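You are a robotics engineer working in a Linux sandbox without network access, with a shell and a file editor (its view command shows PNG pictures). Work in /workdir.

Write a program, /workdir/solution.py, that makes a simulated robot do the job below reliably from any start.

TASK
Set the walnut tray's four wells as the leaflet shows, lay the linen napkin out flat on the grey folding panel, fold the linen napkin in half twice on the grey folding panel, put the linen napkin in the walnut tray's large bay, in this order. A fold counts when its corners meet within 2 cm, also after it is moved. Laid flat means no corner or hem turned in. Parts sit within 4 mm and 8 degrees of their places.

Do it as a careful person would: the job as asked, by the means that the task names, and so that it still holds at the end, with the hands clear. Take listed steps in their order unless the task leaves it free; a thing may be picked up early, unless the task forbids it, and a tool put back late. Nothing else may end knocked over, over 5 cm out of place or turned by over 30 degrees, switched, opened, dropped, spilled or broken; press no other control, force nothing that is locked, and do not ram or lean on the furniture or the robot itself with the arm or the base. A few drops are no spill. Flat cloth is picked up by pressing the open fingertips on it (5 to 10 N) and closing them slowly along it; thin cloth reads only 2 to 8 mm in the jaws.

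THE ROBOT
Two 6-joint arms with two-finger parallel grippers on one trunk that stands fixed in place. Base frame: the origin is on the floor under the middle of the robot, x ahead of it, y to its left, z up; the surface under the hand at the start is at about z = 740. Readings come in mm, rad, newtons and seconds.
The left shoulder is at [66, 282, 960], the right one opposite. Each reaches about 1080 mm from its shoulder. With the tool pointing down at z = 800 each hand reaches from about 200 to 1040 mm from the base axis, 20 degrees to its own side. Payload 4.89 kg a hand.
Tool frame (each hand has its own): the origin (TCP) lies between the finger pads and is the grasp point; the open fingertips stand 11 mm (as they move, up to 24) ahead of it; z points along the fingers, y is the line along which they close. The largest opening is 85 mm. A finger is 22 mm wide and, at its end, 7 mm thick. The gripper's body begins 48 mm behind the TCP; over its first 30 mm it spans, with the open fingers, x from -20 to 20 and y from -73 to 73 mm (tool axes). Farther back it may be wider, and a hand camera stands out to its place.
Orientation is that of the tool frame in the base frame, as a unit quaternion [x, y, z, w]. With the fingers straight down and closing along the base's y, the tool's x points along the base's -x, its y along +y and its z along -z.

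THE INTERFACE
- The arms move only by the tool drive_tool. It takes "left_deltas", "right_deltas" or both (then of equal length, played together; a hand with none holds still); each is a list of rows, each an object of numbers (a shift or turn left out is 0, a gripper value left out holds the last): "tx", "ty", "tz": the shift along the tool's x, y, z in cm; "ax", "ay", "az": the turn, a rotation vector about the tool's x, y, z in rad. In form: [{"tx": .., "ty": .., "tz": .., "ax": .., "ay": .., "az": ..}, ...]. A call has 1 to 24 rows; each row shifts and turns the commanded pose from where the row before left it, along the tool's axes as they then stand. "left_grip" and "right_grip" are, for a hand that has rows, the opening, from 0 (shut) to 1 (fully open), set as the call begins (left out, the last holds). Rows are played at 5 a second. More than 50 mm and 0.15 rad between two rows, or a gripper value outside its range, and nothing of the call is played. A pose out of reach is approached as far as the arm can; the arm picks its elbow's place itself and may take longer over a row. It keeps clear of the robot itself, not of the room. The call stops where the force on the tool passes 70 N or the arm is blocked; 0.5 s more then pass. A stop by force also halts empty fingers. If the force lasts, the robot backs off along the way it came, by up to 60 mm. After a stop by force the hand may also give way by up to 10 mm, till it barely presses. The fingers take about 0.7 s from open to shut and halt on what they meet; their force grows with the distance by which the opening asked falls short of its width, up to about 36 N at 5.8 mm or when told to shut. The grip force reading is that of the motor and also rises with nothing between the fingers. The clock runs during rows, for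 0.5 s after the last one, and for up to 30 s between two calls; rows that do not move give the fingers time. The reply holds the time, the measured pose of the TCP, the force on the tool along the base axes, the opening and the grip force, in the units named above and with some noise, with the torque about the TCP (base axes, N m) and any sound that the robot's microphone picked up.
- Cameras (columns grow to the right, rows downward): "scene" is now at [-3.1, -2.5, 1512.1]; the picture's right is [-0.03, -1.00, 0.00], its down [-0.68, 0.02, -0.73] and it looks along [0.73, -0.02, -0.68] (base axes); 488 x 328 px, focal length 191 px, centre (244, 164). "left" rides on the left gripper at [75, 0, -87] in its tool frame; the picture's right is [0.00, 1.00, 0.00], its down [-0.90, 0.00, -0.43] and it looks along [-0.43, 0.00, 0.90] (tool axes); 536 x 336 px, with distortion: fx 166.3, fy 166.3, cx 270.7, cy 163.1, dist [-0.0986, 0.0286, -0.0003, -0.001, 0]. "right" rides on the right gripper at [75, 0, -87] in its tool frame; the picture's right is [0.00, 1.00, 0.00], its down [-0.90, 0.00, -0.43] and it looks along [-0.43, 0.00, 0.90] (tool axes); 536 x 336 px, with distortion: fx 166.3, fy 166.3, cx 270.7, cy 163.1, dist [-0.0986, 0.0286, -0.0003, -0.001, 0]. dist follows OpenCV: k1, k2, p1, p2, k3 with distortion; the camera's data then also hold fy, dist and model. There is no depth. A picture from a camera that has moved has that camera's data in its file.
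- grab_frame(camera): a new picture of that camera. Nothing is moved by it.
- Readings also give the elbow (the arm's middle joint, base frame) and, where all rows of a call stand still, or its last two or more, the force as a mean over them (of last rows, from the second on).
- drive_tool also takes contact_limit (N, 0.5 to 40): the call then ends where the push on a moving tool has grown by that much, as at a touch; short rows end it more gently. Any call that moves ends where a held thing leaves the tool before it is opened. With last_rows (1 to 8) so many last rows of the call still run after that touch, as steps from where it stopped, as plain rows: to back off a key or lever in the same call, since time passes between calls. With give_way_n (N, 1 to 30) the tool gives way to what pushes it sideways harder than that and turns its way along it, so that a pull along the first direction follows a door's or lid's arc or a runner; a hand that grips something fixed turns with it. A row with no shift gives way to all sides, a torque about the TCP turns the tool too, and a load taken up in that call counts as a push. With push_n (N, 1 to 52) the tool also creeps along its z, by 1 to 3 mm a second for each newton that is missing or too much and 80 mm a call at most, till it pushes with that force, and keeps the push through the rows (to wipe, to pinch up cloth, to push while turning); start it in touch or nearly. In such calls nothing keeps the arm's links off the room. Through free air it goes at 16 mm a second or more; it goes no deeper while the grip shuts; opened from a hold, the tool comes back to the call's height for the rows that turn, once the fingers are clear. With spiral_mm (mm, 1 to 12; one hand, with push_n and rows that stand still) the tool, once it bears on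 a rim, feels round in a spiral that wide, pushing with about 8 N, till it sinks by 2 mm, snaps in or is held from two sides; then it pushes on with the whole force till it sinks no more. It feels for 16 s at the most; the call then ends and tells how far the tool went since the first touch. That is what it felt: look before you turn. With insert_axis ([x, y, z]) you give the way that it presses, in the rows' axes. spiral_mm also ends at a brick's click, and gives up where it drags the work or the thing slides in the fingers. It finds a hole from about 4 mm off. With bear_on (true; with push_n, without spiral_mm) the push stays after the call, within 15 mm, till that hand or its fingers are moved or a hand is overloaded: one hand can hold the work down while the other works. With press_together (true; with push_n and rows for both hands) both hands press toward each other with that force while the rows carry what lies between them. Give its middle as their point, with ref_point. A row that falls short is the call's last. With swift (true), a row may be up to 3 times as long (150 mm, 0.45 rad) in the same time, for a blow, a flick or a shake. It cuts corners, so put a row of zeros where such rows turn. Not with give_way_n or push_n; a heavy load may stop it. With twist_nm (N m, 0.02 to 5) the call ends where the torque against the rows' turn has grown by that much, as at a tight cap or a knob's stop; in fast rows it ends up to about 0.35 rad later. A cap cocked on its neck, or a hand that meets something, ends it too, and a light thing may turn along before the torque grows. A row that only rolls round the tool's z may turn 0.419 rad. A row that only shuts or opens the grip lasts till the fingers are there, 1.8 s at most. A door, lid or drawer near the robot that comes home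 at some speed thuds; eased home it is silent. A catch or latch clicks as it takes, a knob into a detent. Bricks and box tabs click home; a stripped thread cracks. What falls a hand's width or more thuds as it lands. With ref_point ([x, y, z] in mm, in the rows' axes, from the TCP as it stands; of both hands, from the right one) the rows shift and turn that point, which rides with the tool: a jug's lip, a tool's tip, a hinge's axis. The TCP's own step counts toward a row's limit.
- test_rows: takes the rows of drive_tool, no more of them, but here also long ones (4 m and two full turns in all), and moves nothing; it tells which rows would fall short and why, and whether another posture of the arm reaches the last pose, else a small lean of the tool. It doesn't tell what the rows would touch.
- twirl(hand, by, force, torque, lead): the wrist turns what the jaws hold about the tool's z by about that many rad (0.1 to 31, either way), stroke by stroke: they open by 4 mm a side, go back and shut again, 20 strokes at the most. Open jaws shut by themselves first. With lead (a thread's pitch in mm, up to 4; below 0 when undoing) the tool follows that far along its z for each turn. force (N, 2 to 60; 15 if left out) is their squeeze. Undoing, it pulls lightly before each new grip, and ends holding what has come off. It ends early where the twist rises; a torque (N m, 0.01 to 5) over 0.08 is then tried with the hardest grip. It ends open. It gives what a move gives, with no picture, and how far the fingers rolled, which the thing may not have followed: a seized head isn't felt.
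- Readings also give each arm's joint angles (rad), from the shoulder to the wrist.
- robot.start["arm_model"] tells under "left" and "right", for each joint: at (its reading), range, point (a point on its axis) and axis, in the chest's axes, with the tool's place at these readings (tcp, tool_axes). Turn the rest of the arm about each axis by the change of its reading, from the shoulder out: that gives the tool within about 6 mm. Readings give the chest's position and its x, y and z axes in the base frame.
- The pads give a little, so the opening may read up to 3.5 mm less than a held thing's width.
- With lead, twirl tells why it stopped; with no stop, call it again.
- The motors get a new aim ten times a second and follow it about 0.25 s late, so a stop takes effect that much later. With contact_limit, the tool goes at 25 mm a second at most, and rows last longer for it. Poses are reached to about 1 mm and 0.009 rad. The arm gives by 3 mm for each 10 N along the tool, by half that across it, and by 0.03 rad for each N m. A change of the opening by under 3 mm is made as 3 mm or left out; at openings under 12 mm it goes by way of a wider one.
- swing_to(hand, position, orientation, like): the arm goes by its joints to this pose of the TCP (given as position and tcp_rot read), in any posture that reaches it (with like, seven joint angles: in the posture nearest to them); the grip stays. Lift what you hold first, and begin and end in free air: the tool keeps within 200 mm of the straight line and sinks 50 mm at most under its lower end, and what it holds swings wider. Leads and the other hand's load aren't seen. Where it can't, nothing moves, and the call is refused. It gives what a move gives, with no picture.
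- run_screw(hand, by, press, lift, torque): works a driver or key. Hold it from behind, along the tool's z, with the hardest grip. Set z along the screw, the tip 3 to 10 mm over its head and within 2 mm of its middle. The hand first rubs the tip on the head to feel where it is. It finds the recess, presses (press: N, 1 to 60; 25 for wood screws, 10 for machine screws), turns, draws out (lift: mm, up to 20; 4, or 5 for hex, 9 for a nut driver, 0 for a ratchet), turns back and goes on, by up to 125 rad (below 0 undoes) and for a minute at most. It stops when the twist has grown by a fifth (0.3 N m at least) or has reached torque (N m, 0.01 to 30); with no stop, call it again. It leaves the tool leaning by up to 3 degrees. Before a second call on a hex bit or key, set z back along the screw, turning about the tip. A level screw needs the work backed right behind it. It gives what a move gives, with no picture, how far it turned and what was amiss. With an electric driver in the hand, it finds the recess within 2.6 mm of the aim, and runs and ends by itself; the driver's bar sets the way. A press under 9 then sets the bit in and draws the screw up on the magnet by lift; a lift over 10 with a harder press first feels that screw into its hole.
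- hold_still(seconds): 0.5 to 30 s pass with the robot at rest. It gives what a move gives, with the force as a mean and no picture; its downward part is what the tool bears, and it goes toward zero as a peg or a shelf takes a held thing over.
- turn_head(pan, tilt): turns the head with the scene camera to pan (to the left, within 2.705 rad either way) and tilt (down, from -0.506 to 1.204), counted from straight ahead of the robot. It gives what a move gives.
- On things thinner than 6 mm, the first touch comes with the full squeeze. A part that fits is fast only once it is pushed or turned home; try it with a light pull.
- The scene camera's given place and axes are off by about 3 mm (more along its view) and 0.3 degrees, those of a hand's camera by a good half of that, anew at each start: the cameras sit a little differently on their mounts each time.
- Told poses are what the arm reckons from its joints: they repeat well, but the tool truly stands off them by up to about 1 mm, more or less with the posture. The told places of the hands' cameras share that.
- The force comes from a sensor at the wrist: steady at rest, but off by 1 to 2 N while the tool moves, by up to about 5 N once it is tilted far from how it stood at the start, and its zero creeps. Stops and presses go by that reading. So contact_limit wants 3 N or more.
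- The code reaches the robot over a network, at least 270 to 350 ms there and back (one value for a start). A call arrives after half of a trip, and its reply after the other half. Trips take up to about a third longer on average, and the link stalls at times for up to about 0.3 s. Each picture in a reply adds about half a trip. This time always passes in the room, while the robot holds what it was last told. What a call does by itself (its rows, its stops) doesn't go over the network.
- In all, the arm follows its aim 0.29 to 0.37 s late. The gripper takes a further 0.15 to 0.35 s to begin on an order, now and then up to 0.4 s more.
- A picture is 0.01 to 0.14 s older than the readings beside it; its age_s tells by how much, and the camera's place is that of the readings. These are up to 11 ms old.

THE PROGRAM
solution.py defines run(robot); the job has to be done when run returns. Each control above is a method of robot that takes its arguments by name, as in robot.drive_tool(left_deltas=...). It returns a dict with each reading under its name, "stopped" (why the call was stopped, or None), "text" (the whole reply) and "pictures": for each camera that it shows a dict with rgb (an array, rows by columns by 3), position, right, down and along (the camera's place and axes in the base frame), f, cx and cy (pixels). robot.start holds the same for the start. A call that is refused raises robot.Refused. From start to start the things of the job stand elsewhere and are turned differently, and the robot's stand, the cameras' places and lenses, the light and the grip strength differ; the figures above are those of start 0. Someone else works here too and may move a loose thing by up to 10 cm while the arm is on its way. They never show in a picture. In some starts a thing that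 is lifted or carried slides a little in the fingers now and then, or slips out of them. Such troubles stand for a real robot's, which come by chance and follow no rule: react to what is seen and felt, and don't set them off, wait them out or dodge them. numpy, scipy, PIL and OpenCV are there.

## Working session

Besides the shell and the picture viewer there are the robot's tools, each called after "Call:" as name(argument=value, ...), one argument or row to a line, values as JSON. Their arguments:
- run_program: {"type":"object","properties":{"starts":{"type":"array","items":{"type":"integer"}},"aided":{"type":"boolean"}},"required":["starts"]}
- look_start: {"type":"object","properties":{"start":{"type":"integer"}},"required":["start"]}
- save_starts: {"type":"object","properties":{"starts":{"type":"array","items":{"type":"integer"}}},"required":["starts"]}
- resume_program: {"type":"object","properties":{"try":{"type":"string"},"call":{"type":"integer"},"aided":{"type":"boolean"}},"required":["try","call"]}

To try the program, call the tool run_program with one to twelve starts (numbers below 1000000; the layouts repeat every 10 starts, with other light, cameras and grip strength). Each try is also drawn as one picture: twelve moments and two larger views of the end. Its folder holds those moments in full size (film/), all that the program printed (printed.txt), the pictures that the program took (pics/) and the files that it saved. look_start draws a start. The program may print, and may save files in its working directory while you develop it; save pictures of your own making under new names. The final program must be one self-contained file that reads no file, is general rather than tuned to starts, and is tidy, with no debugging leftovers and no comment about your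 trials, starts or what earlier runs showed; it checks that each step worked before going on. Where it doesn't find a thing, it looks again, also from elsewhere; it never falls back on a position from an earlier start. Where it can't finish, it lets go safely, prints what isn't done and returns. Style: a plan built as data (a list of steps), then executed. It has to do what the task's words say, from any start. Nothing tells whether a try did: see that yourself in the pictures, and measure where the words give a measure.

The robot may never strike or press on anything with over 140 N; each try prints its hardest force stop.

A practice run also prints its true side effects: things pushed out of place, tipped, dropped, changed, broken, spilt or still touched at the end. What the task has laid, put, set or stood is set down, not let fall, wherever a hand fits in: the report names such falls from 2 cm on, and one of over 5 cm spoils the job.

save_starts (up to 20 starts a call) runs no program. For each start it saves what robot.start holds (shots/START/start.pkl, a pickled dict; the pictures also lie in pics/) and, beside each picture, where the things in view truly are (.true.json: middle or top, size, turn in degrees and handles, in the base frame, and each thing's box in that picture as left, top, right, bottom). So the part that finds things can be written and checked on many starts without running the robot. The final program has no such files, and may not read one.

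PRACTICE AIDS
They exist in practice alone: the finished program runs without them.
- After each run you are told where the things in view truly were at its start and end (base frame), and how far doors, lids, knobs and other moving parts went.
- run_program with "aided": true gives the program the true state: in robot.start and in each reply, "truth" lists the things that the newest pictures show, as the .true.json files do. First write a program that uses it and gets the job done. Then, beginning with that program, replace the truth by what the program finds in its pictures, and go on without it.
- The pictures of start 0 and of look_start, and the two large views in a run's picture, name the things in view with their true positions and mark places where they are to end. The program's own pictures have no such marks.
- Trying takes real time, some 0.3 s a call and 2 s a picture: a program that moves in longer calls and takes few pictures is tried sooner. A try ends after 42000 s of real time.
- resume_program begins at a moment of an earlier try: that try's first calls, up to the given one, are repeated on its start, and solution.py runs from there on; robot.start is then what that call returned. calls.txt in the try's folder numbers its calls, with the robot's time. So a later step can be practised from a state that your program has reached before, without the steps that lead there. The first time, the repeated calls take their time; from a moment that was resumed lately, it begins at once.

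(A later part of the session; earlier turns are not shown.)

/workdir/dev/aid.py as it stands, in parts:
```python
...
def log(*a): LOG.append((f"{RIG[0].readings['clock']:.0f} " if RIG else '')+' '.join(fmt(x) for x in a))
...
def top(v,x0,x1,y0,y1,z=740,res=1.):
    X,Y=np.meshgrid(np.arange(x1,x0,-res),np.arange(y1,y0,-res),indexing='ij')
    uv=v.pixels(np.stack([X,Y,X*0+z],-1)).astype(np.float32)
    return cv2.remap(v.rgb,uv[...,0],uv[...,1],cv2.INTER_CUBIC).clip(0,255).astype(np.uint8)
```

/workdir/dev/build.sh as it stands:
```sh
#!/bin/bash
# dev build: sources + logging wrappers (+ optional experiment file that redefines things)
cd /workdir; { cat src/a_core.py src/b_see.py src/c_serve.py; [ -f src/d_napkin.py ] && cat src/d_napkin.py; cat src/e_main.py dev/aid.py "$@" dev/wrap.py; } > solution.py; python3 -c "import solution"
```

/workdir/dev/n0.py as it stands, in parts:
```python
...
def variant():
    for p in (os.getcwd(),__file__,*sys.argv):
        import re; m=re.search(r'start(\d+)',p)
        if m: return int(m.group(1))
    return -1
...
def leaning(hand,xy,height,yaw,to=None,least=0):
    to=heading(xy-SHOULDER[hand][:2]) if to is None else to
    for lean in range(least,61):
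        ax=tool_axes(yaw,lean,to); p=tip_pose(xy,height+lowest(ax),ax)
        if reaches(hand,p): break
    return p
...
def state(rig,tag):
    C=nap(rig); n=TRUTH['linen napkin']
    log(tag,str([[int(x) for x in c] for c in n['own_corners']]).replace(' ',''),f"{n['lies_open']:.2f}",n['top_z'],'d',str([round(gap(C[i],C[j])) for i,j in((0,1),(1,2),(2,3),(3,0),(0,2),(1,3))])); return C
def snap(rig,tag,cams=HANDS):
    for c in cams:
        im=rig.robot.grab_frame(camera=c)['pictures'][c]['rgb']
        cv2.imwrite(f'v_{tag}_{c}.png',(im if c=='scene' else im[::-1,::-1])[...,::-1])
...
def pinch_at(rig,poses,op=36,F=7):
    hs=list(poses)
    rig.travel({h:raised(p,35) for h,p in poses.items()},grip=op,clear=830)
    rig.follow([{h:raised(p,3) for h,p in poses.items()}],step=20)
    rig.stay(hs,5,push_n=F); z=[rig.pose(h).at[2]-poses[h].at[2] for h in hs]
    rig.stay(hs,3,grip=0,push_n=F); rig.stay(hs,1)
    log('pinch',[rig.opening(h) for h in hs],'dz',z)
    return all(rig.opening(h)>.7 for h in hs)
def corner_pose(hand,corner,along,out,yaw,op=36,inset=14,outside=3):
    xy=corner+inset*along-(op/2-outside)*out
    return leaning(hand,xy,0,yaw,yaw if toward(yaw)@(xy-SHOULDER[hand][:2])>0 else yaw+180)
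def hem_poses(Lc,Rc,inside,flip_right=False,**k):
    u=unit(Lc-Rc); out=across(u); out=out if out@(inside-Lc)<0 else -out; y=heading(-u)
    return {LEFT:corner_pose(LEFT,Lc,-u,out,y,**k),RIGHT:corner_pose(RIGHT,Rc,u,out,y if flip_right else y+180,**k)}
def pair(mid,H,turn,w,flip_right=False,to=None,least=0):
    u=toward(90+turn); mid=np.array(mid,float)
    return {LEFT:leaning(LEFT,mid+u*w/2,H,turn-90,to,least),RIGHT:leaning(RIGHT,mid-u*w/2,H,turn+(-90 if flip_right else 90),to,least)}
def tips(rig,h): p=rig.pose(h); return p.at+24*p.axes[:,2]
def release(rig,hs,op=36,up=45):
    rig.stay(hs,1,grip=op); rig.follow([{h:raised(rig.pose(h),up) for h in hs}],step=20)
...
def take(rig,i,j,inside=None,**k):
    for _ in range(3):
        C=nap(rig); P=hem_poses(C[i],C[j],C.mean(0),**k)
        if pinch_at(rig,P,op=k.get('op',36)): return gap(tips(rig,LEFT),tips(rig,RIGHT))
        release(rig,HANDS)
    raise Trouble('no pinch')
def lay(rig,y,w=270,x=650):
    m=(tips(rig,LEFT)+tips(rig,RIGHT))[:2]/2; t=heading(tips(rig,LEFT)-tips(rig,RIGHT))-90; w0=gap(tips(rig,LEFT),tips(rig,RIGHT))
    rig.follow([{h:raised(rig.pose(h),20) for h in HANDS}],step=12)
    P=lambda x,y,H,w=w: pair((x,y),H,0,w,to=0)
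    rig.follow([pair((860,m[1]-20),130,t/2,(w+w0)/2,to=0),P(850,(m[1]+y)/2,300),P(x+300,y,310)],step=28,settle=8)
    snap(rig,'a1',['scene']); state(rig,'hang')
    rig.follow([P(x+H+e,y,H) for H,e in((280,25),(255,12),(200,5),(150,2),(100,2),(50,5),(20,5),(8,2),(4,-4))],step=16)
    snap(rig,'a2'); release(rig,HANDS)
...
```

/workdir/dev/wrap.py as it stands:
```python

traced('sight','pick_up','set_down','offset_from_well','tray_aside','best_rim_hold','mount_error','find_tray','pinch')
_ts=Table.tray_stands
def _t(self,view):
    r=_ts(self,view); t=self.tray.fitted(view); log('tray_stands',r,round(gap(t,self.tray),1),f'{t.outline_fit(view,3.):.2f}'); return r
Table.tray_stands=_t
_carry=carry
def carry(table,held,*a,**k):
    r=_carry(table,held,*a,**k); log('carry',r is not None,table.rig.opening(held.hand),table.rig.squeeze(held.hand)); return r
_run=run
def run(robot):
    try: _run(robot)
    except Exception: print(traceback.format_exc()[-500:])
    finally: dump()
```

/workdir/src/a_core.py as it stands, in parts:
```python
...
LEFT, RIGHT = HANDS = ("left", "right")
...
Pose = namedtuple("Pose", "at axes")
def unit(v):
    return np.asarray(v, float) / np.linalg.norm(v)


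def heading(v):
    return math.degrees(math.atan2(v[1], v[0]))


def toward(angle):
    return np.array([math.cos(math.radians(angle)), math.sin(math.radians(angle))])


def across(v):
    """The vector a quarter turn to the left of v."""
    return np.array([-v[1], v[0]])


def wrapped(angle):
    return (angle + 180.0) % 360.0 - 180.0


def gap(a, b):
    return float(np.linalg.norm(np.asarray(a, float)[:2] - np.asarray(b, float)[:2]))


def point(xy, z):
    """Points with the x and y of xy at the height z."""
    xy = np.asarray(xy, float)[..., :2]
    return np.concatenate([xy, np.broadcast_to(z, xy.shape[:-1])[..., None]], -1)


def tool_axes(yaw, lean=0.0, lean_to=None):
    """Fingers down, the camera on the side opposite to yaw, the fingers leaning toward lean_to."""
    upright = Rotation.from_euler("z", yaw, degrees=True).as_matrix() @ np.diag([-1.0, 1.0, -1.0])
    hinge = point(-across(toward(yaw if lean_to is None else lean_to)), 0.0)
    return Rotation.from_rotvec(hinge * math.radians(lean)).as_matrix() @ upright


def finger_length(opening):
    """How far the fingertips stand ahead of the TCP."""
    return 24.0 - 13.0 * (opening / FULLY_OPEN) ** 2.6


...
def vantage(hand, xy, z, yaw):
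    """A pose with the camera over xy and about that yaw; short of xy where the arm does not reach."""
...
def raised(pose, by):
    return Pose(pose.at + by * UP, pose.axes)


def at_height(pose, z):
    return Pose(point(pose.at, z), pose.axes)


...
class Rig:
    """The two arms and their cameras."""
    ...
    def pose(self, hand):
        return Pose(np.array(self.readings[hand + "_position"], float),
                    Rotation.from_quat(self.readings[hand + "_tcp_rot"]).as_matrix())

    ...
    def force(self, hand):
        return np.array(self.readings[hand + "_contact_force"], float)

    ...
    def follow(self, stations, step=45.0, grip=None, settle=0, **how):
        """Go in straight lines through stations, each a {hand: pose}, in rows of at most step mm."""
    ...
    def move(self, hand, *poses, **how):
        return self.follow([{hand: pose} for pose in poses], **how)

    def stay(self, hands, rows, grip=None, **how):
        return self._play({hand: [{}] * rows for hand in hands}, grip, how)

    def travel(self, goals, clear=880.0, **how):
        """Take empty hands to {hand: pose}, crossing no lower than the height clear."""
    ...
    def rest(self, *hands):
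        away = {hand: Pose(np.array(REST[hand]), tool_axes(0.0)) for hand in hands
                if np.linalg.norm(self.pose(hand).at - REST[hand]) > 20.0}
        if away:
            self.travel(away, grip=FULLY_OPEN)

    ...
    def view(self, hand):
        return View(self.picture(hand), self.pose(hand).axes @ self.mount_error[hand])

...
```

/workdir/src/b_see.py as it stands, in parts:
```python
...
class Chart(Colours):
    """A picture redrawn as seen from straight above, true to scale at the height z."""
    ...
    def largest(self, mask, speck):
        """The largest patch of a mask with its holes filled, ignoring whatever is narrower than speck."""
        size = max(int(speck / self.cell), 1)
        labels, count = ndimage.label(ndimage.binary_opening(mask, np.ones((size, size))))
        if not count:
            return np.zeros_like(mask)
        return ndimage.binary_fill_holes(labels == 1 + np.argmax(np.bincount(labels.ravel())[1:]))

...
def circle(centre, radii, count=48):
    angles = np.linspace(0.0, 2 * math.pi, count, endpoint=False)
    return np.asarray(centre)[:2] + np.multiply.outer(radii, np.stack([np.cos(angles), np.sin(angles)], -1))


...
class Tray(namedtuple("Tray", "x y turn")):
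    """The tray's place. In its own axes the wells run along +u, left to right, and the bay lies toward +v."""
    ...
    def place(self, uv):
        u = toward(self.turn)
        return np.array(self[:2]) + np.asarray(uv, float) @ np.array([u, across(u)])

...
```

View /workdir/tmp/a.png

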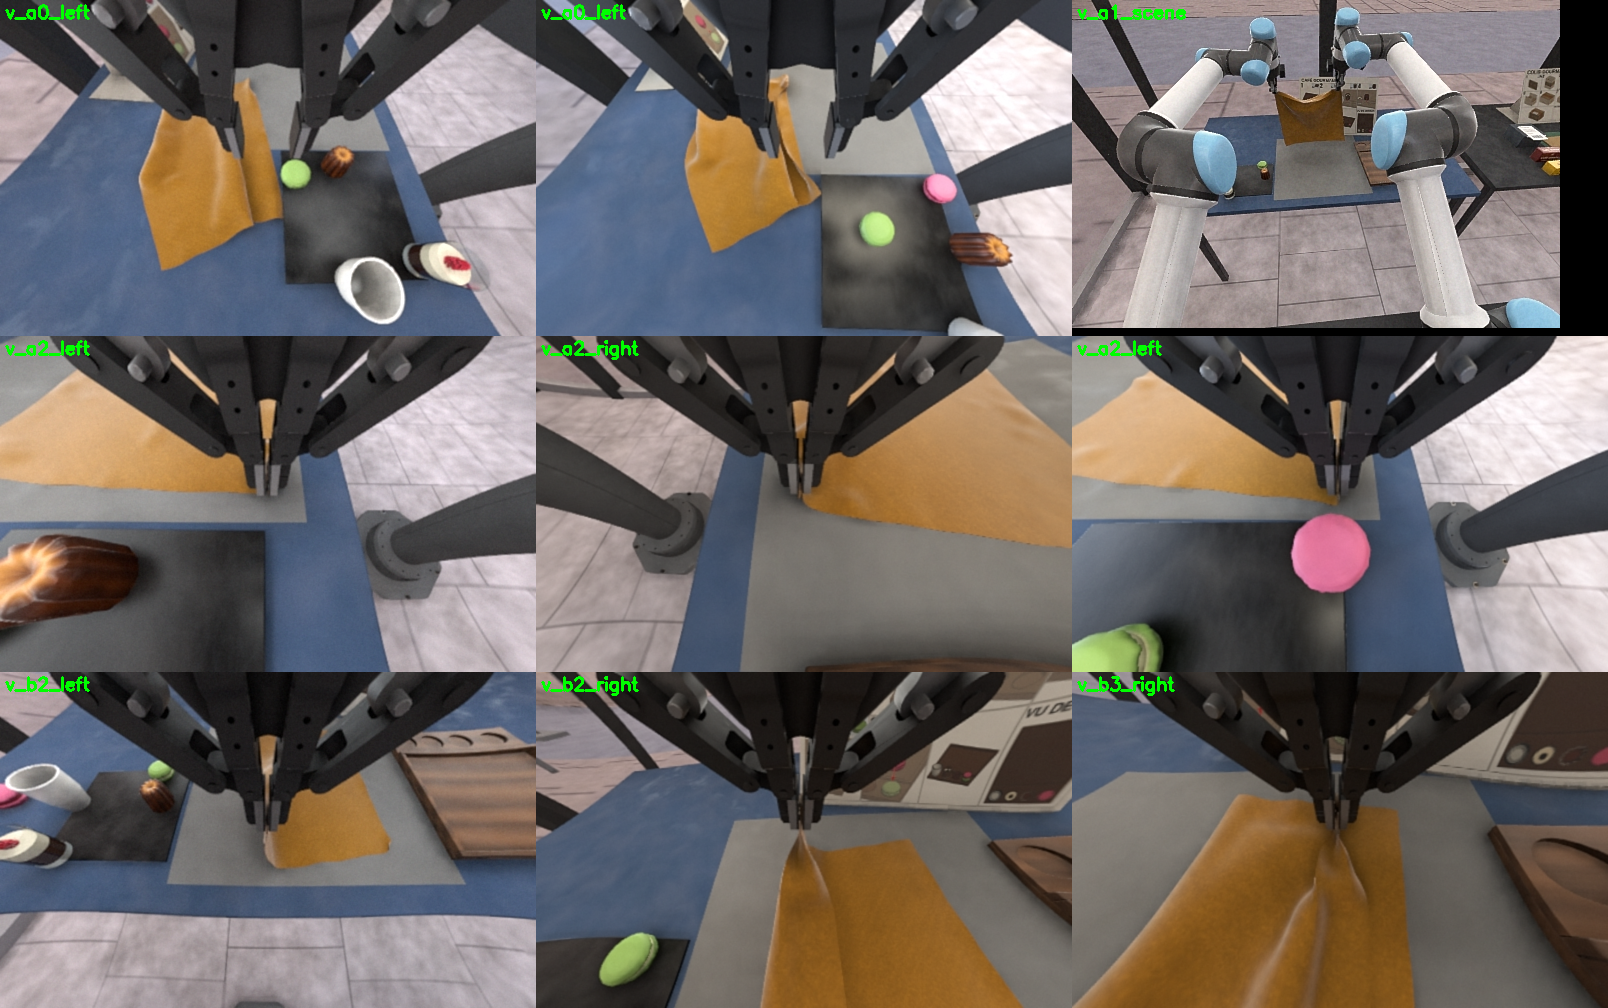

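```bash
cd /workdir
cat >> dev/n0.py <<'E'
def quad(view,c,half=260,z=743):
    ch=Chart(view,np.array(c)-half,np.array(c)+half,z,1.5); m=ch.largest(ch.orange&~ch.wood|(ch.blue<-.45)&(ch.red>.1),9); pts=ch.xy[m]
    _,_,t=cv2.minAreaRect(pts.astype(np.float32)); t=(t+45)%90-45
    return np.array([pts[np.argmax(pts@toward(t+a))] for a in(-45,-135,135,45)])   # far right, near right, near left, far left
def topview(rig,tag,c,half=190,z=1100):
    rig.follow([{h:at_height(rig.pose(h),max(840,rig.pose(h).at[2])) for h in HANDS}],step=30)
    rig.travel({LEFT:Pose(np.array([620,300,930.]),tool_axes(0)),RIGHT:vantage(RIGHT,np.array(c)-(.2*(z-740),0),z,0)},grip=85,clear=840)
    v=rig.view(RIGHT); im=top(v,c[0]-half,c[0]+half,c[1]-half,c[1]+half,742,half/190)[...,::-1].copy()
    C=state(rig,tag)
    for i,p in enumerate(C): cv2.circle(im,(int((c[1]+half-p[1])*190/half),int((c[0]+half-p[0])*190/half)),2,[(0,0,255),(0,255,0),(255,0,0),(255,255,255)][i],-1)
    cv2.imwrite(f'v_{tag}_top.png',im)
    return quad(v,c)
def fetch(rig,kind):
    C=state(rig,'start'); A,B=C[1],C[2]; u=unit(B-A); out=across(u); rig.rest(RIGHT)
    back,op=[(40,0),(90,0),(55,55)][kind]; p=A+25*u-back*out; yaw=heading(-u)
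    P=leaning(LEFT,p,0,yaw,yaw if op else None); P=raised(P,-(24-finger_length(op)))
    rig.travel({LEFT:raised(P,45)},grip=op); rig.move(LEFT,raised(P,14),step=15); rig.stay([LEFT],6,push_n=4); log('press',rig.pose(LEFT).at[2]-P.at[2]); snap(rig,'a00',[LEFT])
    q=np.array([875.+back,-40]); Q=leaning(LEFT,q,0,-90,-90 if op else None); Q=raised(Q,-(24-finger_length(op))+rig.pose(LEFT).at[2]-P.at[2])
    rig.move(LEFT,Q,step=15,push_n=4); log('dragged',rig.pose(LEFT).at-Q.at,rig.force(LEFT)); rig.move(LEFT,raised(rig.pose(LEFT),50),step=25)
def s_fold(rig,end,turn,w,L,flip_right,tag,target,back=14):
    d=toward(turn); m=(tips(rig,LEFT)+tips(rig,RIGHT))[:2]/2; t=heading(tips(rig,LEFT)-tips(rig,RIGHT))-90; end=np.array(end,float)
    P=lambda u,H: pair(end+u*d,H,turn,w,flip_right)
    rig.follow([{h:raised(rig.pose(h),15) for h in HANDS}],step=12)
    up=[pair(m+toward(t)*a,H,t,w,flip_right) for a,H in((30,100),(80,220),(90,L+30))]; m=m+toward(t)*90; n=6
    rig.follow(up+[pair(m+(end-25*d-m)*k/n,L+30,t+(turn-t)*k/n,w,flip_right) for k in range(1,n+1)],step=28,settle=8)
    snap(rig,tag+'1',['scene']); state(rig,'hang')
    rig.follow([P(u,H) for u,H in((-15,L+10),(15,L-10),(60,L-52),(110,L-102),(146,L-138))],step=16)
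    snap(rig,tag+'2'); C=state(rig,'half'); Lc,Rc=target(C,rig,turn,w); u=unit(Lc-Rc); turn=heading(u)-90; d=toward(turn); end=(Lc+Rc)/2
    rig.follow([P(u,H) for u,H in((128,L-152),(95,80),(60,42),(35,18),(back+5,9),(back,6))],step=14)
    snap(rig,tag+'3'); state(rig,'down'); release(rig,HANDS)
def transfer(rig,Q,kind):
    t=TRUTH['walnut tray']; tray=Tray(*t['centre'][:2],t['yaw']); bay=tray.place(Tray.BAY_MIDDLE); rig.rest(LEFT)
    u=unit(Q[3]-Q[0]); out=-across(u); yaw=heading(u); mid=(Q[0]+Q[3])/2
    if not pinch_at(rig,{RIGHT:corner_pose(RIGHT,mid,u,out,yaw,inset=0,op=44)},op=44): return
    snap(rig,'d0',[RIGHT]); m=tips(rig,RIGHT)[:2]
    go=min((tray.turn+90*k for k in range(4)),key=lambda a:abs(wrapped(a+60))); go=wrapped(go); d=toward(go); y1=go+90
    P=lambda xy,H,yaw: leaning(RIGHT,np.array(xy),H,yaw)
    rig.move(RIGHT,P(m,15,yaw),P(m-20*out,80,yaw),P(m-70*out,175,yaw),step=20,settle=3); snap(rig,'d1',[RIGHT,'scene']); state(rig,'hang')
    rig.move(RIGHT,P(bay-85*d,175,y1),step=25,settle=4); snap(rig,'d2',[RIGHT])
    rig.move(RIGHT,*[P(bay+u*d,H+7,y1) for u,H in((-80,140),(-55,115),(0,62),(40,22),(62,7))],step=14); snap(rig,'d3',[RIGHT]); release(rig,[RIGHT],44)
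    topview(rig,'d4',bay,130,1000)
E
cat > dev/n1.py <<'E'
def second(C,rig,turn,w):
    c=(C[0]+C[1])/2; u=toward(turn+90); return c+u*(w+28),c
def run(robot):
    rig=Rig(robot); py=TRUTH['grey folding panel']['top'][1]; V=variant()//10; y=py+210-165
    fetch(rig,V%3); rig.travel({LEFT:vantage(LEFT,np.array([860,100.]),1020,0)},grip=85); snap(rig,'a0',[LEFT]); state(rig,'fetched')
    take(rig,2,1); lay(rig,y); topview(rig,'a3',(785,y))
    w=take(rig,2,1,flip_right=True); s_fold(rig,(785,-190),90,270,275,True,'b',lambda C,*a:(C[3],C[0])); Q=topview(rig,'b4',(790,-115)); log(Q)
    if not pinch_at(rig,hem_poses(Q[2],Q[1],Q.mean(0))): return
    snap(rig,'c0'); w=gap(tips(rig,LEFT),tips(rig,RIGHT))-1; s_fold(rig,(690,-115),0,w,275,False,'c',second); Q=topview(rig,'c4',(765,-115),130,1000); log(Q)
    transfer(rig,Q,0)
E
dev/build.sh dev/n0.py dev/n1.py && python3 dev/mock.py 0 | cut -c1-100; tail -3 tmp/m/log.txt
```

```text
0 calls 39 t 120   !!reach call 9 left [912. 207. 919.] [812.  42.]   !!reach call 29 right [ 946.  
110 down [[986,214,741],[872,244,742],[1000,499,777],[1082,463,741]] 0.45 779.0 d [118, 285, 90, 267, 285, 303]
119    pic#1 right topview
119 b4 [[986,214,741],[872,244,742],[1000,499,777],[1082,463,741]] 0.45 779.0 d [118, 285, 90, 267, 285, 303]
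```

```bash
cd /workdir && ls && wc -l src/* dev/n0.py dev/n1.py && cat dev/n0.py dev/n1.py
```

```text
dev
pics
runs
shots
solution.py
src
start0
tmp
  236 src/a_core.py
  248 src/b_see.py
  407 src/c_serve.py
   42 src/e_main.py
  124 dev/n0.py
   10 dev/n1.py
 1067 total

import os
def variant():
    for p in (os.getcwd(),__file__,*sys.argv):
        import re; m=re.search(r'start(\d+)',p)
        if m: return int(m.group(1))
    return -1
def tip_pose(xy,height,axes): return Pose(point(xy,TABLE+height)-24.0*axes[:,2],axes)
def lowest(axes,op=0): return 11*abs(axes[2,0])+(op/2+7)*abs(axes[2,1])
def leaning(hand,xy,height,yaw,to=None,least=0):
    to=heading(xy-SHOULDER[hand][:2]) if to is None else to
    for lean in range(least,61):
        ax=tool_axes(yaw,lean,to); p=tip_pose(xy,height+lowest(ax),ax)
        if reaches(hand,p): break
    return p
def nap(rig):
    r=rig.robot.grab_frame(camera='scene'); _take(r.get('truth')); return np.array(TRUTH['linen napkin']['own_corners'])[:,:2]
def state(rig,tag):
    C=nap(rig); n=TRUTH['linen napkin']
    log(tag,str([[int(x) for x in c] for c in n['own_corners']]).replace(' ',''),f"{n['lies_open']:.2f}",n['top_z'],'d',str([round(gap(C[i],C[j])) for i,j in((0,1),(1,2),(2,3),(3,0),(0,2),(1,3))])); return C
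def snap(rig,tag,cams=HANDS):
    for c in cams:
        im=rig.robot.grab_frame(camera=c)['pictures'][c]['rgb']
        cv2.imwrite(f'v_{tag}_{c}.png',(im if c=='scene' else im[::-1,::-1])[...,::-1])
def topview(rig,tag,c,half=190,z=1060):
    rig.follow([{h:at_height(rig.pose(h),max(840,rig.pose(h).at[2])) for h in HANDS}],step=30)
    rig.travel({LEFT:Pose(np.array([620,300,930.]),tool_axes(0)),RIGHT:vantage(RIGHT,np.array(c)-(60,0),z,0)},grip=85,clear=840)
    cv2.imwrite(f'v_{tag}_top.png',top(rig.view(RIGHT),c[0]-half,c[0]+half,c[1]-half,c[1]+half,742,half/190)[...,::-1])
    return state(rig,tag)
def pinch_at(rig,poses,op=36,F=7):
    hs=list(poses)
    rig.travel({h:raised(p,35) for h,p in poses.items()},grip=op,clear=830)
    rig.follow([{h:raised(p,3) for h,p in poses.items()}],step=20)
    rig.stay(hs,5,push_n=F); z=[rig.pose(h).at[2]-poses[h].at[2] for h in hs]
    rig.stay(hs,3,grip=0,push_n=F); rig.stay(hs,1)
    log('pinch',[rig.opening(h) for h in hs],'dz',z)
    return all(rig.opening(h)>.7 for h in hs)
def corner_pose(hand,corner,along,out,yaw,op=36,inset=14,outside=3):
    xy=corner+inset*along-(op/2-outside)*out
    return leaning(hand,xy,0,yaw,yaw if toward(yaw)@(xy-SHOULDER[hand][:2])>0 else yaw+180)
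def hem_poses(Lc,Rc,inside,flip_right=False,**k):
    u=unit(Lc-Rc); out=across(u); out=out if out@(inside-Lc)<0 else -out; y=heading(-u)
    return {LEFT:corner_pose(LEFT,Lc,-u,out,y,**k),RIGHT:corner_pose(RIGHT,Rc,u,out,y if flip_right else y+180,**k)}
def pair(mid,H,turn,w,flip_right=False,to=None,least=0):
    u=toward(90+turn); mid=np.array(mid,float)
    return {LEFT:leaning(LEFT,mid+u*w/2,H,turn-90,to,least),RIGHT:leaning(RIGHT,mid-u*w/2,H,turn+(-90 if flip_right else 90),to,least)}
def tips(rig,h): p=rig.pose(h); return p.at+24*p.axes[:,2]
def release(rig,hs,op=36,up=45):
    rig.stay(hs,1,grip=op); rig.follow([{h:raised(rig.pose(h),up) for h in hs}],step=20)
def fetch(rig):
    C=state(rig,'start'); A,B=C[1],C[2]; u=unit(B-A); out=across(u)
    rig.rest(RIGHT)
    for _ in range(3):
        if pinch_at(rig,{LEFT:corner_pose(LEFT,A,u,out,heading(-u))}): break
        release(rig,[LEFT]); A=nap(rig)[1]
    rig.move(LEFT,raised(rig.pose(LEFT),12),step=12)
    q=np.array([895.,-60]); rig.move(LEFT,leaning(LEFT,q,10,-90,-40),leaning(LEFT,q,3,-90,-40),step=25); release(rig,[LEFT])
def take(rig,i,j,inside=None,**k):
    for _ in range(3):
        C=nap(rig); P=hem_poses(C[i],C[j],C.mean(0),**k)
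        if pinch_at(rig,P,op=k.get('op',36)): return gap(tips(rig,LEFT),tips(rig,RIGHT))
        release(rig,HANDS)
    raise Trouble('no pinch')
def lay(rig,y,w=270,x=650):
    m=(tips(rig,LEFT)+tips(rig,RIGHT))[:2]/2; t=heading(tips(rig,LEFT)-tips(rig,RIGHT))-90; w0=gap(tips(rig,LEFT),tips(rig,RIGHT))
    rig.follow([{h:raised(rig.pose(h),20) for h in HANDS}],step=12)
    P=lambda x,y,H,w=w: pair((x,y),H,0,w,to=0)
    rig.follow([pair((860,m[1]-20),130,t/2,(w+w0)/2,to=0),P(850,(m[1]+y)/2,300),P(x+300,y,310)],step=28,settle=8)
    snap(rig,'a1',['scene']); state(rig,'hang')
    rig.follow([P(x+H+e,y,H) for H,e in((280,25),(255,12),(200,5),(150,2),(100,2),(50,5),(20,5),(8,2),(4,-4))],step=16)
    snap(rig,'a2'); release(rig,HANDS)
def s_fold(rig,end,turn,w,L,flip_right,tag,target):
    """end: middle of where the free hem is to land; target(C): the two corners to meet (left,right)"""
    d=toward(turn); m=(tips(rig,LEFT)+tips(rig,RIGHT))[:2]/2; t=heading(tips(rig,LEFT)-tips(rig,RIGHT))-90; end=np.array(end,float)
    P=lambda u,H: pair(end+u*d,H,turn,w,flip_right)
    rig.follow([{h:raised(rig.pose(h),15) for h in HANDS}],step=12)
    up=[pair(m+toward(t)*a,H,t,w,flip_right) for a,H in((30,100),(80,220),(90,L+35))]; m=m+toward(t)*90; n=6
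    rig.follow(up+[pair(m+(end-25*d-m)*k/n,L+35,t+(turn-t)*k/n,w,flip_right) for k in range(1,n+1)],step=28,settle=8)
    snap(rig,tag+'1',['scene']); state(rig,'hang')
    rig.follow([P(u,H) for u,H in((-15,L+10),(15,L-10),(60,L-52),(110,L-102),(165,L-157))],step=16)
    snap(rig,tag+'2'); C=state(rig,'half'); Lc,Rc=target(C); u=unit(Lc-Rc); turn=heading(u)-90; d=toward(turn); end=(Lc+Rc)/2
    rig.follow([P(u,H) for u,H in((140,L-157),(100,80),(60,42),(35,18),(20,8),(16,5))],step=14)
    snap(rig,tag+'3'); state(rig,'down'); release(rig,HANDS)
def quad(view,c,half=260,z=743):
    ch=Chart(view,np.array(c)-half,np.array(c)+half,z,1.5); m=ch.largest(ch.orange&~ch.wood|(ch.blue<-.45)&(ch.red>.1),9); pts=ch.xy[m]
    _,_,t=cv2.minAreaRect(pts.astype(np.float32)); t=(t+45)%90-45
    return np.array([pts[np.argmax(pts@toward(t+a))] for a in(-45,-135,135,45)])   # far right, near right, near left, far left
def topview(rig,tag,c,half=190,z=1100):
    rig.follow([{h:at_height(rig.pose(h),max(840,rig.pose(h).at[2])) for h in HANDS}],step=30)
    rig.travel({LEFT:Pose(np.array([620,300,930.]),tool_axes(0)),RIGHT:vantage(RIGHT,np.array(c)-(.2*(z-740),0),z,0)},grip=85,clear=840)
    v=rig.view(RIGHT); im=top(v,c[0]-half,c[0]+half,c[1]-half,c[1]+half,742,half/190)[...,::-1].copy()
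    C=state(rig,tag)
    for i,p in enumerate(C): cv2.circle(im,(int((c[1]+half-p[1])*190/half),int((c[0]+half-p[0])*190/half)),2,[(0,0,255),(0,255,0),(255,0,0),(255,255,255)][i],-1)
    cv2.imwrite(f'v_{tag}_top.png',im)
    return quad(v,c)
def fetch(rig,kind):
    C=state(rig,'start'); A,B=C[1],C[2]; u=unit(B-A); out=across(u); rig.rest(RIGHT)
    back,op=[(40,0),(90,0),(55,55)][kind]; p=A+25*u-back*out; yaw=heading(-u)
    P=leaning(LEFT,p,0,yaw,yaw if op else None); P=raised(P,-(24-finger_length(op)))
    rig.travel({LEFT:raised(P,45)},grip=op); rig.move(LEFT,raised(P,14),step=15); rig.stay([LEFT],6,push_n=4); log('press',rig.pose(LEFT).at[2]-P.at[2]); snap(rig,'a00',[LEFT])
    q=np.array([875.+back,-40]); Q=leaning(LEFT,q,0,-90,-90 if op else None); Q=raised(Q,-(24-finger_length(op))+rig.pose(LEFT).at[2]-P.at[2])
    rig.move(LEFT,Q,step=15,push_n=4); log('dragged',rig.pose(LEFT).at-Q.at,rig.force(LEFT)); rig.move(LEFT,raised(rig.pose(LEFT),50),step=25)
def s_fold(rig,end,turn,w,L,flip_right,tag,target,back=14):
    d=toward(turn); m=(tips(rig,LEFT)+tips(rig,RIGHT))[:2]/2; t=heading(tips(rig,LEFT)-tips(rig,RIGHT))-90; end=np.array(end,float)
    P=lambda u,H: pair(end+u*d,H,turn,w,flip_right)
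    rig.follow([{h:raised(rig.pose(h),15) for h in HANDS}],step=12)
    up=[pair(m+toward(t)*a,H,t,w,flip_right) for a,H in((30,100),(80,220),(90,L+30))]; m=m+toward(t)*90; n=6
    rig.follow(up+[pair(m+(end-25*d-m)*k/n,L+30,t+(turn-t)*k/n,w,flip_right) for k in range(1,n+1)],step=28,settle=8)
    snap(rig,tag+'1',['scene']); state(rig,'hang')
    rig.follow([P(u,H) for u,H in((-15,L+10),(15,L-10),(60,L-52),(110,L-102),(146,L-138))],step=16)
    snap(rig,tag+'2'); C=state(rig,'half'); Lc,Rc=target(C,rig,turn,w); u=unit(Lc-Rc); turn=heading(u)-90; d=toward(turn); end=(Lc+Rc)/2
    rig.follow([P(u,H) for u,H in((128,L-152),(95,80),(60,42),(35,18),(back+5,9),(back,6))],step=14)
    snap(rig,tag+'3'); state(rig,'down'); release(rig,HANDS)
def transfer(rig,Q,kind):
    t=TRUTH['walnut tray']; tray=Tray(*t['centre'][:2],t['yaw']); bay=tray.place(Tray.BAY_MIDDLE); rig.rest(LEFT)
    u=unit(Q[3]-Q[0]); out=-across(u); yaw=heading(u); mid=(Q[0]+Q[3])/2
    if not pinch_at(rig,{RIGHT:corner_pose(RIGHT,mid,u,out,yaw,inset=0,op=44)},op=44): return
    snap(rig,'d0',[RIGHT]); m=tips(rig,RIGHT)[:2]
    go=min((tray.turn+90*k for k in range(4)),key=lambda a:abs(wrapped(a+60))); go=wrapped(go); d=toward(go); y1=go+90
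    P=lambda xy,H,yaw: leaning(RIGHT,np.array(xy),H,yaw)
    rig.move(RIGHT,P(m,15,yaw),P(m-20*out,80,yaw),P(m-70*out,175,yaw),step=20,settle=3); snap(rig,'d1',[RIGHT,'scene']); state(rig,'hang')
    rig.move(RIGHT,P(bay-85*d,175,y1),step=25,settle=4); snap(rig,'d2',[RIGHT])
    rig.move(RIGHT,*[P(bay+u*d,H+7,y1) for u,H in((-80,140),(-55,115),(0,62),(40,22),(62,7))],step=14); snap(rig,'d3',[RIGHT]); release(rig,[RIGHT],44)
    topview(rig,'d4',bay,130,1000)
def second(C,rig,turn,w):
    c=(C[0]+C[1])/2; u=toward(turn+90); return c+u*(w+28),c
def run(robot):
    rig=Rig(robot); py=TRUTH['grey folding panel']['top'][1]; V=variant()//10; y=py+210-165
    fetch(rig,V%3); rig.travel({LEFT:vantage(LEFT,np.array([860,100.]),1020,0)},grip=85); snap(rig,'a0',[LEFT]); state(rig,'fetched')
    take(rig,2,1); lay(rig,y); topview(rig,'a3',(785,y))
    w=take(rig,2,1,flip_right=True); s_fold(rig,(785,-190),90,270,275,True,'b',lambda C,*a:(C[3],C[0])); Q=topview(rig,'b4',(790,-115)); log(Q)
    if not pinch_at(rig,hem_poses(Q[2],Q[1],Q.mean(0))): return
    snap(rig,'c0'); w=gap(tips(rig,LEFT),tips(rig,RIGHT))-1; s_fold(rig,(690,-115),0,w,275,False,'c',second); Q=topview(rig,'c4',(765,-115),130,1000); log(Q)
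    transfer(rig,Q,0)
```

```bash
cd /workdir && cat src/a_core.py
```

```text
"""Plate a cafe gourmand: desserts into the tray's wells, then a twice-folded napkin into its bay.

Lengths are in mm, angles in degrees, all in the robot's base frame.
"""
import itertools
import math
from collections import namedtuple

import cv2
import numpy as np
from scipy import ndimage, optimize
from scipy.spatial.transform import Rotation

LEFT, RIGHT = HANDS = ("left", "right")
TABLE = 740.0
UP = np.array([0.0, 0.0, 1.0])
FULLY_OPEN = 85.0
FARTHEST = 1000.0
CAMERA_ON_TOOL = np.array([75.0, 0.0, -87.0])
GRIPPER_COLOUR = np.array([1.01, 1.0, 1.04])
SHOULDER = {LEFT: np.array([60.0, 420.0, 960.0]), RIGHT: np.array([60.0, -420.0, 960.0])}
REST = {LEFT: (600.0, 400.0, 980.0), RIGHT: (600.0, -480.0, 980.0)}


class Trouble(Exception):
    """A step did not work."""


# ---------------------------------------------------------------- geometry

Pose = namedtuple("Pose", "at axes")


def unit(v):
    return np.asarray(v, float) / np.linalg.norm(v)


def heading(v):
    return math.degrees(math.atan2(v[1], v[0]))


def toward(angle):
    return np.array([math.cos(math.radians(angle)), math.sin(math.radians(angle))])


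def across(v):
    """The vector a quarter turn to the left of v."""
    return np.array([-v[1], v[0]])


def wrapped(angle):
    return (angle + 180.0) % 360.0 - 180.0


def gap(a, b):
    return float(np.linalg.norm(np.asarray(a, float)[:2] - np.asarray(b, float)[:2]))


def point(xy, z):
    """Points with the x and y of xy at the height z."""
    xy = np.asarray(xy, float)[..., :2]
    return np.concatenate([xy, np.broadcast_to(z, xy.shape[:-1])[..., None]], -1)


def tool_axes(yaw, lean=0.0, lean_to=None):
    """Fingers down, the camera on the side opposite to yaw, the fingers leaning toward lean_to."""
    upright = Rotation.from_euler("z", yaw, degrees=True).as_matrix() @ np.diag([-1.0, 1.0, -1.0])
    hinge = point(-across(toward(yaw if lean_to is None else lean_to)), 0.0)
    return Rotation.from_rotvec(hinge * math.radians(lean)).as_matrix() @ upright


def finger_length(opening):
    """How far the fingertips stand ahead of the TCP."""
    return 24.0 - 13.0 * (opening / FULLY_OPEN) ** 2.6


def posture(hand, pose):
    """The span from shoulder to wrist and the roll of the last joint that a pose asks for."""
    along = pose.axes[:, 2]
    wrist = pose.at - 242.0 * along - SHOULDER[hand]
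    swing = math.degrees(math.asin(min(1.0, 134.0 / math.hypot(wrist[0], wrist[1]))))
    side = point(across(toward(heading(wrist) + (swing if hand == LEFT else -swing))), 0.0)
    link = unit(np.cross(along, side))
    ahead = -pose.axes[:, 0]
    roll = math.degrees(math.atan2(np.cross(link, ahead) @ -along, link @ ahead))
    return float(np.linalg.norm(wrist - side * (wrist @ side) - 100.0 * link)), roll


def reaches(hand, pose, span_limit=798.0):
    span, roll = posture(hand, pose)
    return span < span_limit and abs(roll) < 160.0


def vantage(hand, xy, z, yaw):
    """A pose with the camera over xy and about that yaw; short of xy where the arm does not reach."""
    inward = unit(SHOULDER[hand][:2] - xy[:2])
    for short in np.arange(0.0, 600.0, 15.0):
        for turn in sorted(range(-170, 181, 10), key=abs):
            axes = tool_axes(yaw + turn)
            pose = Pose(point(xy[:2] + short * inward, z) - axes @ CAMERA_ON_TOOL, axes)
            if reaches(hand, pose) and pose.at[0] < FARTHEST:
                return pose
    raise Trouble("no place to look from")


def raised(pose, by):
    return Pose(pose.at + by * UP, pose.axes)


def at_height(pose, z):
    return Pose(point(pose.at, z), pose.axes)


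# ---------------------------------------------------------------- the robot

def white_balanced(rgb):
    """A hand camera's picture without its colour cast, judged by the gripper's body at the lower edge."""
    middle = rgb.shape[1] // 2
    body = rgb[-45:-5, middle - 28:middle + 28].mean(axis=(0, 1)) / GRIPPER_COLOUR
    return rgb * np.clip((body[1] / body) ** 0.8, 0.8, 1.25).astype(np.float32)


class View:
    """One picture with the camera that took it."""

    def __init__(self, picture, shift=(0.0, 0.0, 0.0)):
        self.rgb = white_balanced(np.asarray(picture["rgb"], np.float32))
        self.origin = np.array(picture["position"], float) + shift
        self.axes = np.array([picture["right"], picture["down"], picture["along"]], float)
        self.focal = np.array([picture["f"], picture.get("fy") or picture["f"]])
        self.centre = np.array([picture["cx"], picture["cy"]], float)
        self.dist = np.zeros(5) if picture.get("dist") is None else np.array(picture["dist"], float)

    def pixels(self, points):
        local = (np.asarray(points, float) - self.origin) @ self.axes.T
        x, y = np.moveaxis(local[..., :2] / np.maximum(local[..., 2:], 1e-3), -1, 0)
        r2 = np.minimum(x * x + y * y, 25.0)
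        k1, k2, p1, p2, k3 = self.dist
        radial = 1 + r2 * (k1 + r2 * (k2 + r2 * k3))
        bent = np.stack([x * radial + 2 * p1 * x * y + p2 * (r2 + 2 * x * x),
                         y * radial + 2 * p2 * x * y + p1 * (r2 + 2 * y * y)], -1)
        return bent * self.focal + self.centre


class Rig:
    """The two arms and their cameras."""

    def __init__(self, robot):
        self.robot = robot
        self.readings = robot.start
        self.mount_error = {hand: np.zeros(3) for hand in HANDS}

    def pose(self, hand):
        return Pose(np.array(self.readings[hand + "_position"], float),
                    Rotation.from_quat(self.readings[hand + "_tcp_rot"]).as_matrix())

    def opening(self, hand):
        return self.readings[hand + "_opening"]

    def squeeze(self, hand):
        return self.readings[hand + "_gripper_force"]

    def force(self, hand):
        return np.array(self.readings[hand + "_contact_force"], float)

    def _play(self, rows, grip, how):
        """Play rows for one or both hands; gives the reason for a stop, or None."""
        count = len(next(iter(rows.values())))
        for first in range(0, count, 24):
            call = {hand + "_deltas": rows[hand][first:first + 24] for hand in rows}
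            if grip is not None and first == 0:
                call.update({hand + "_grip": min(grip / FULLY_OPEN, 1.0) for hand in rows})
            self.readings = self.robot.drive_tool(**call, **how)
            if self.readings["stopped"]:
                return self.readings["stopped"]
        return None

    @staticmethod
    def _turn(hand, start, end):
        """The turn between two poses, the way round that keeps the last joint within its range."""
        turn = Rotation.from_matrix(start.axes.T @ end.axes).as_rotvec()
        if abs(posture(hand, end)[1] - posture(hand, start)[1] + math.degrees(turn[2])) > 180.0:
            turn = turn - 2 * math.pi * unit(turn)
        return turn

    def follow(self, stations, step=45.0, grip=None, settle=0, **how):
        """Go in straight lines through stations, each a {hand: pose}, in rows of at most step mm."""
        here = {hand: self.pose(hand) for hand in stations[0]}
        rows = {hand: [] for hand in here}
        for station in stations:
            turns = {hand: self._turn(hand, here[hand], station[hand]) for hand in here}
            count = math.ceil(max(max(np.linalg.norm(station[hand].at - here[hand].at) / step,
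                                      np.linalg.norm(turns[hand]) / 0.145, 1.0) for hand in here))
            for hand, (at, axes) in here.items():
                shift, turn = (station[hand].at - at) / count / 10.0, turns[hand] / count
                for _ in range(count):
                    values = [*(axes.T @ shift), *turn]
                    rows[hand].append(dict(zip(("tx", "ty", "tz", "ax", "ay", "az"), map(float, values))))
                    axes = axes @ Rotation.from_rotvec(turn).as_matrix()
            here = station
        return self._play({hand: rows[hand] + [{}] * settle for hand in rows}, grip, how)

    def move(self, hand, *poses, **how):
        return self.follow([{hand: pose} for pose in poses], **how)

    def stay(self, hands, rows, grip=None, **how):
        return self._play({hand: [{}] * rows for hand in hands}, grip, how)

    def travel(self, goals, clear=880.0, **how):
        """Take empty hands to {hand: pose}, crossing no lower than the height clear."""
        def lifted(poses):
            return {hand: at_height(pose, max(pose.at[2], clear)) for hand, pose in poses.items()}
        here = {hand: self.pose(hand) for hand in goals}
        if min(pose.at[2] for pose in here.values()) < clear - 30.0:
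            self.follow([lifted(here)])
        low = min(pose.at[2] for pose in goals.values()) < clear
        stop = self.follow([lifted(goals), goals] if low else [goals], **how)
        if stop:
            raise Trouble(f"the arm was stopped on its way: {stop}")

    def rest(self, *hands):
        away = {hand: Pose(np.array(REST[hand]), tool_axes(0.0)) for hand in hands
                if np.linalg.norm(self.pose(hand).at - REST[hand]) > 20.0}
        if away:
            self.travel(away, grip=FULLY_OPEN)

    def picture(self, hand):
        return self.robot.grab_frame(camera=hand)["pictures"][hand]

    def view(self, hand):
        return View(self.picture(hand), self.pose(hand).axes @ self.mount_error[hand])

    def look_down(self, hand, xy, z, yaw=0.0):
        """Bring the hand's camera to the height z over xy, or as near to that as it gets, and take a view."""
        self.travel({hand: vantage(hand, xy, z, yaw)}, clear=min(z - 90.0, 880.0), grip=FULLY_OPEN)
        return self.view(hand)
```

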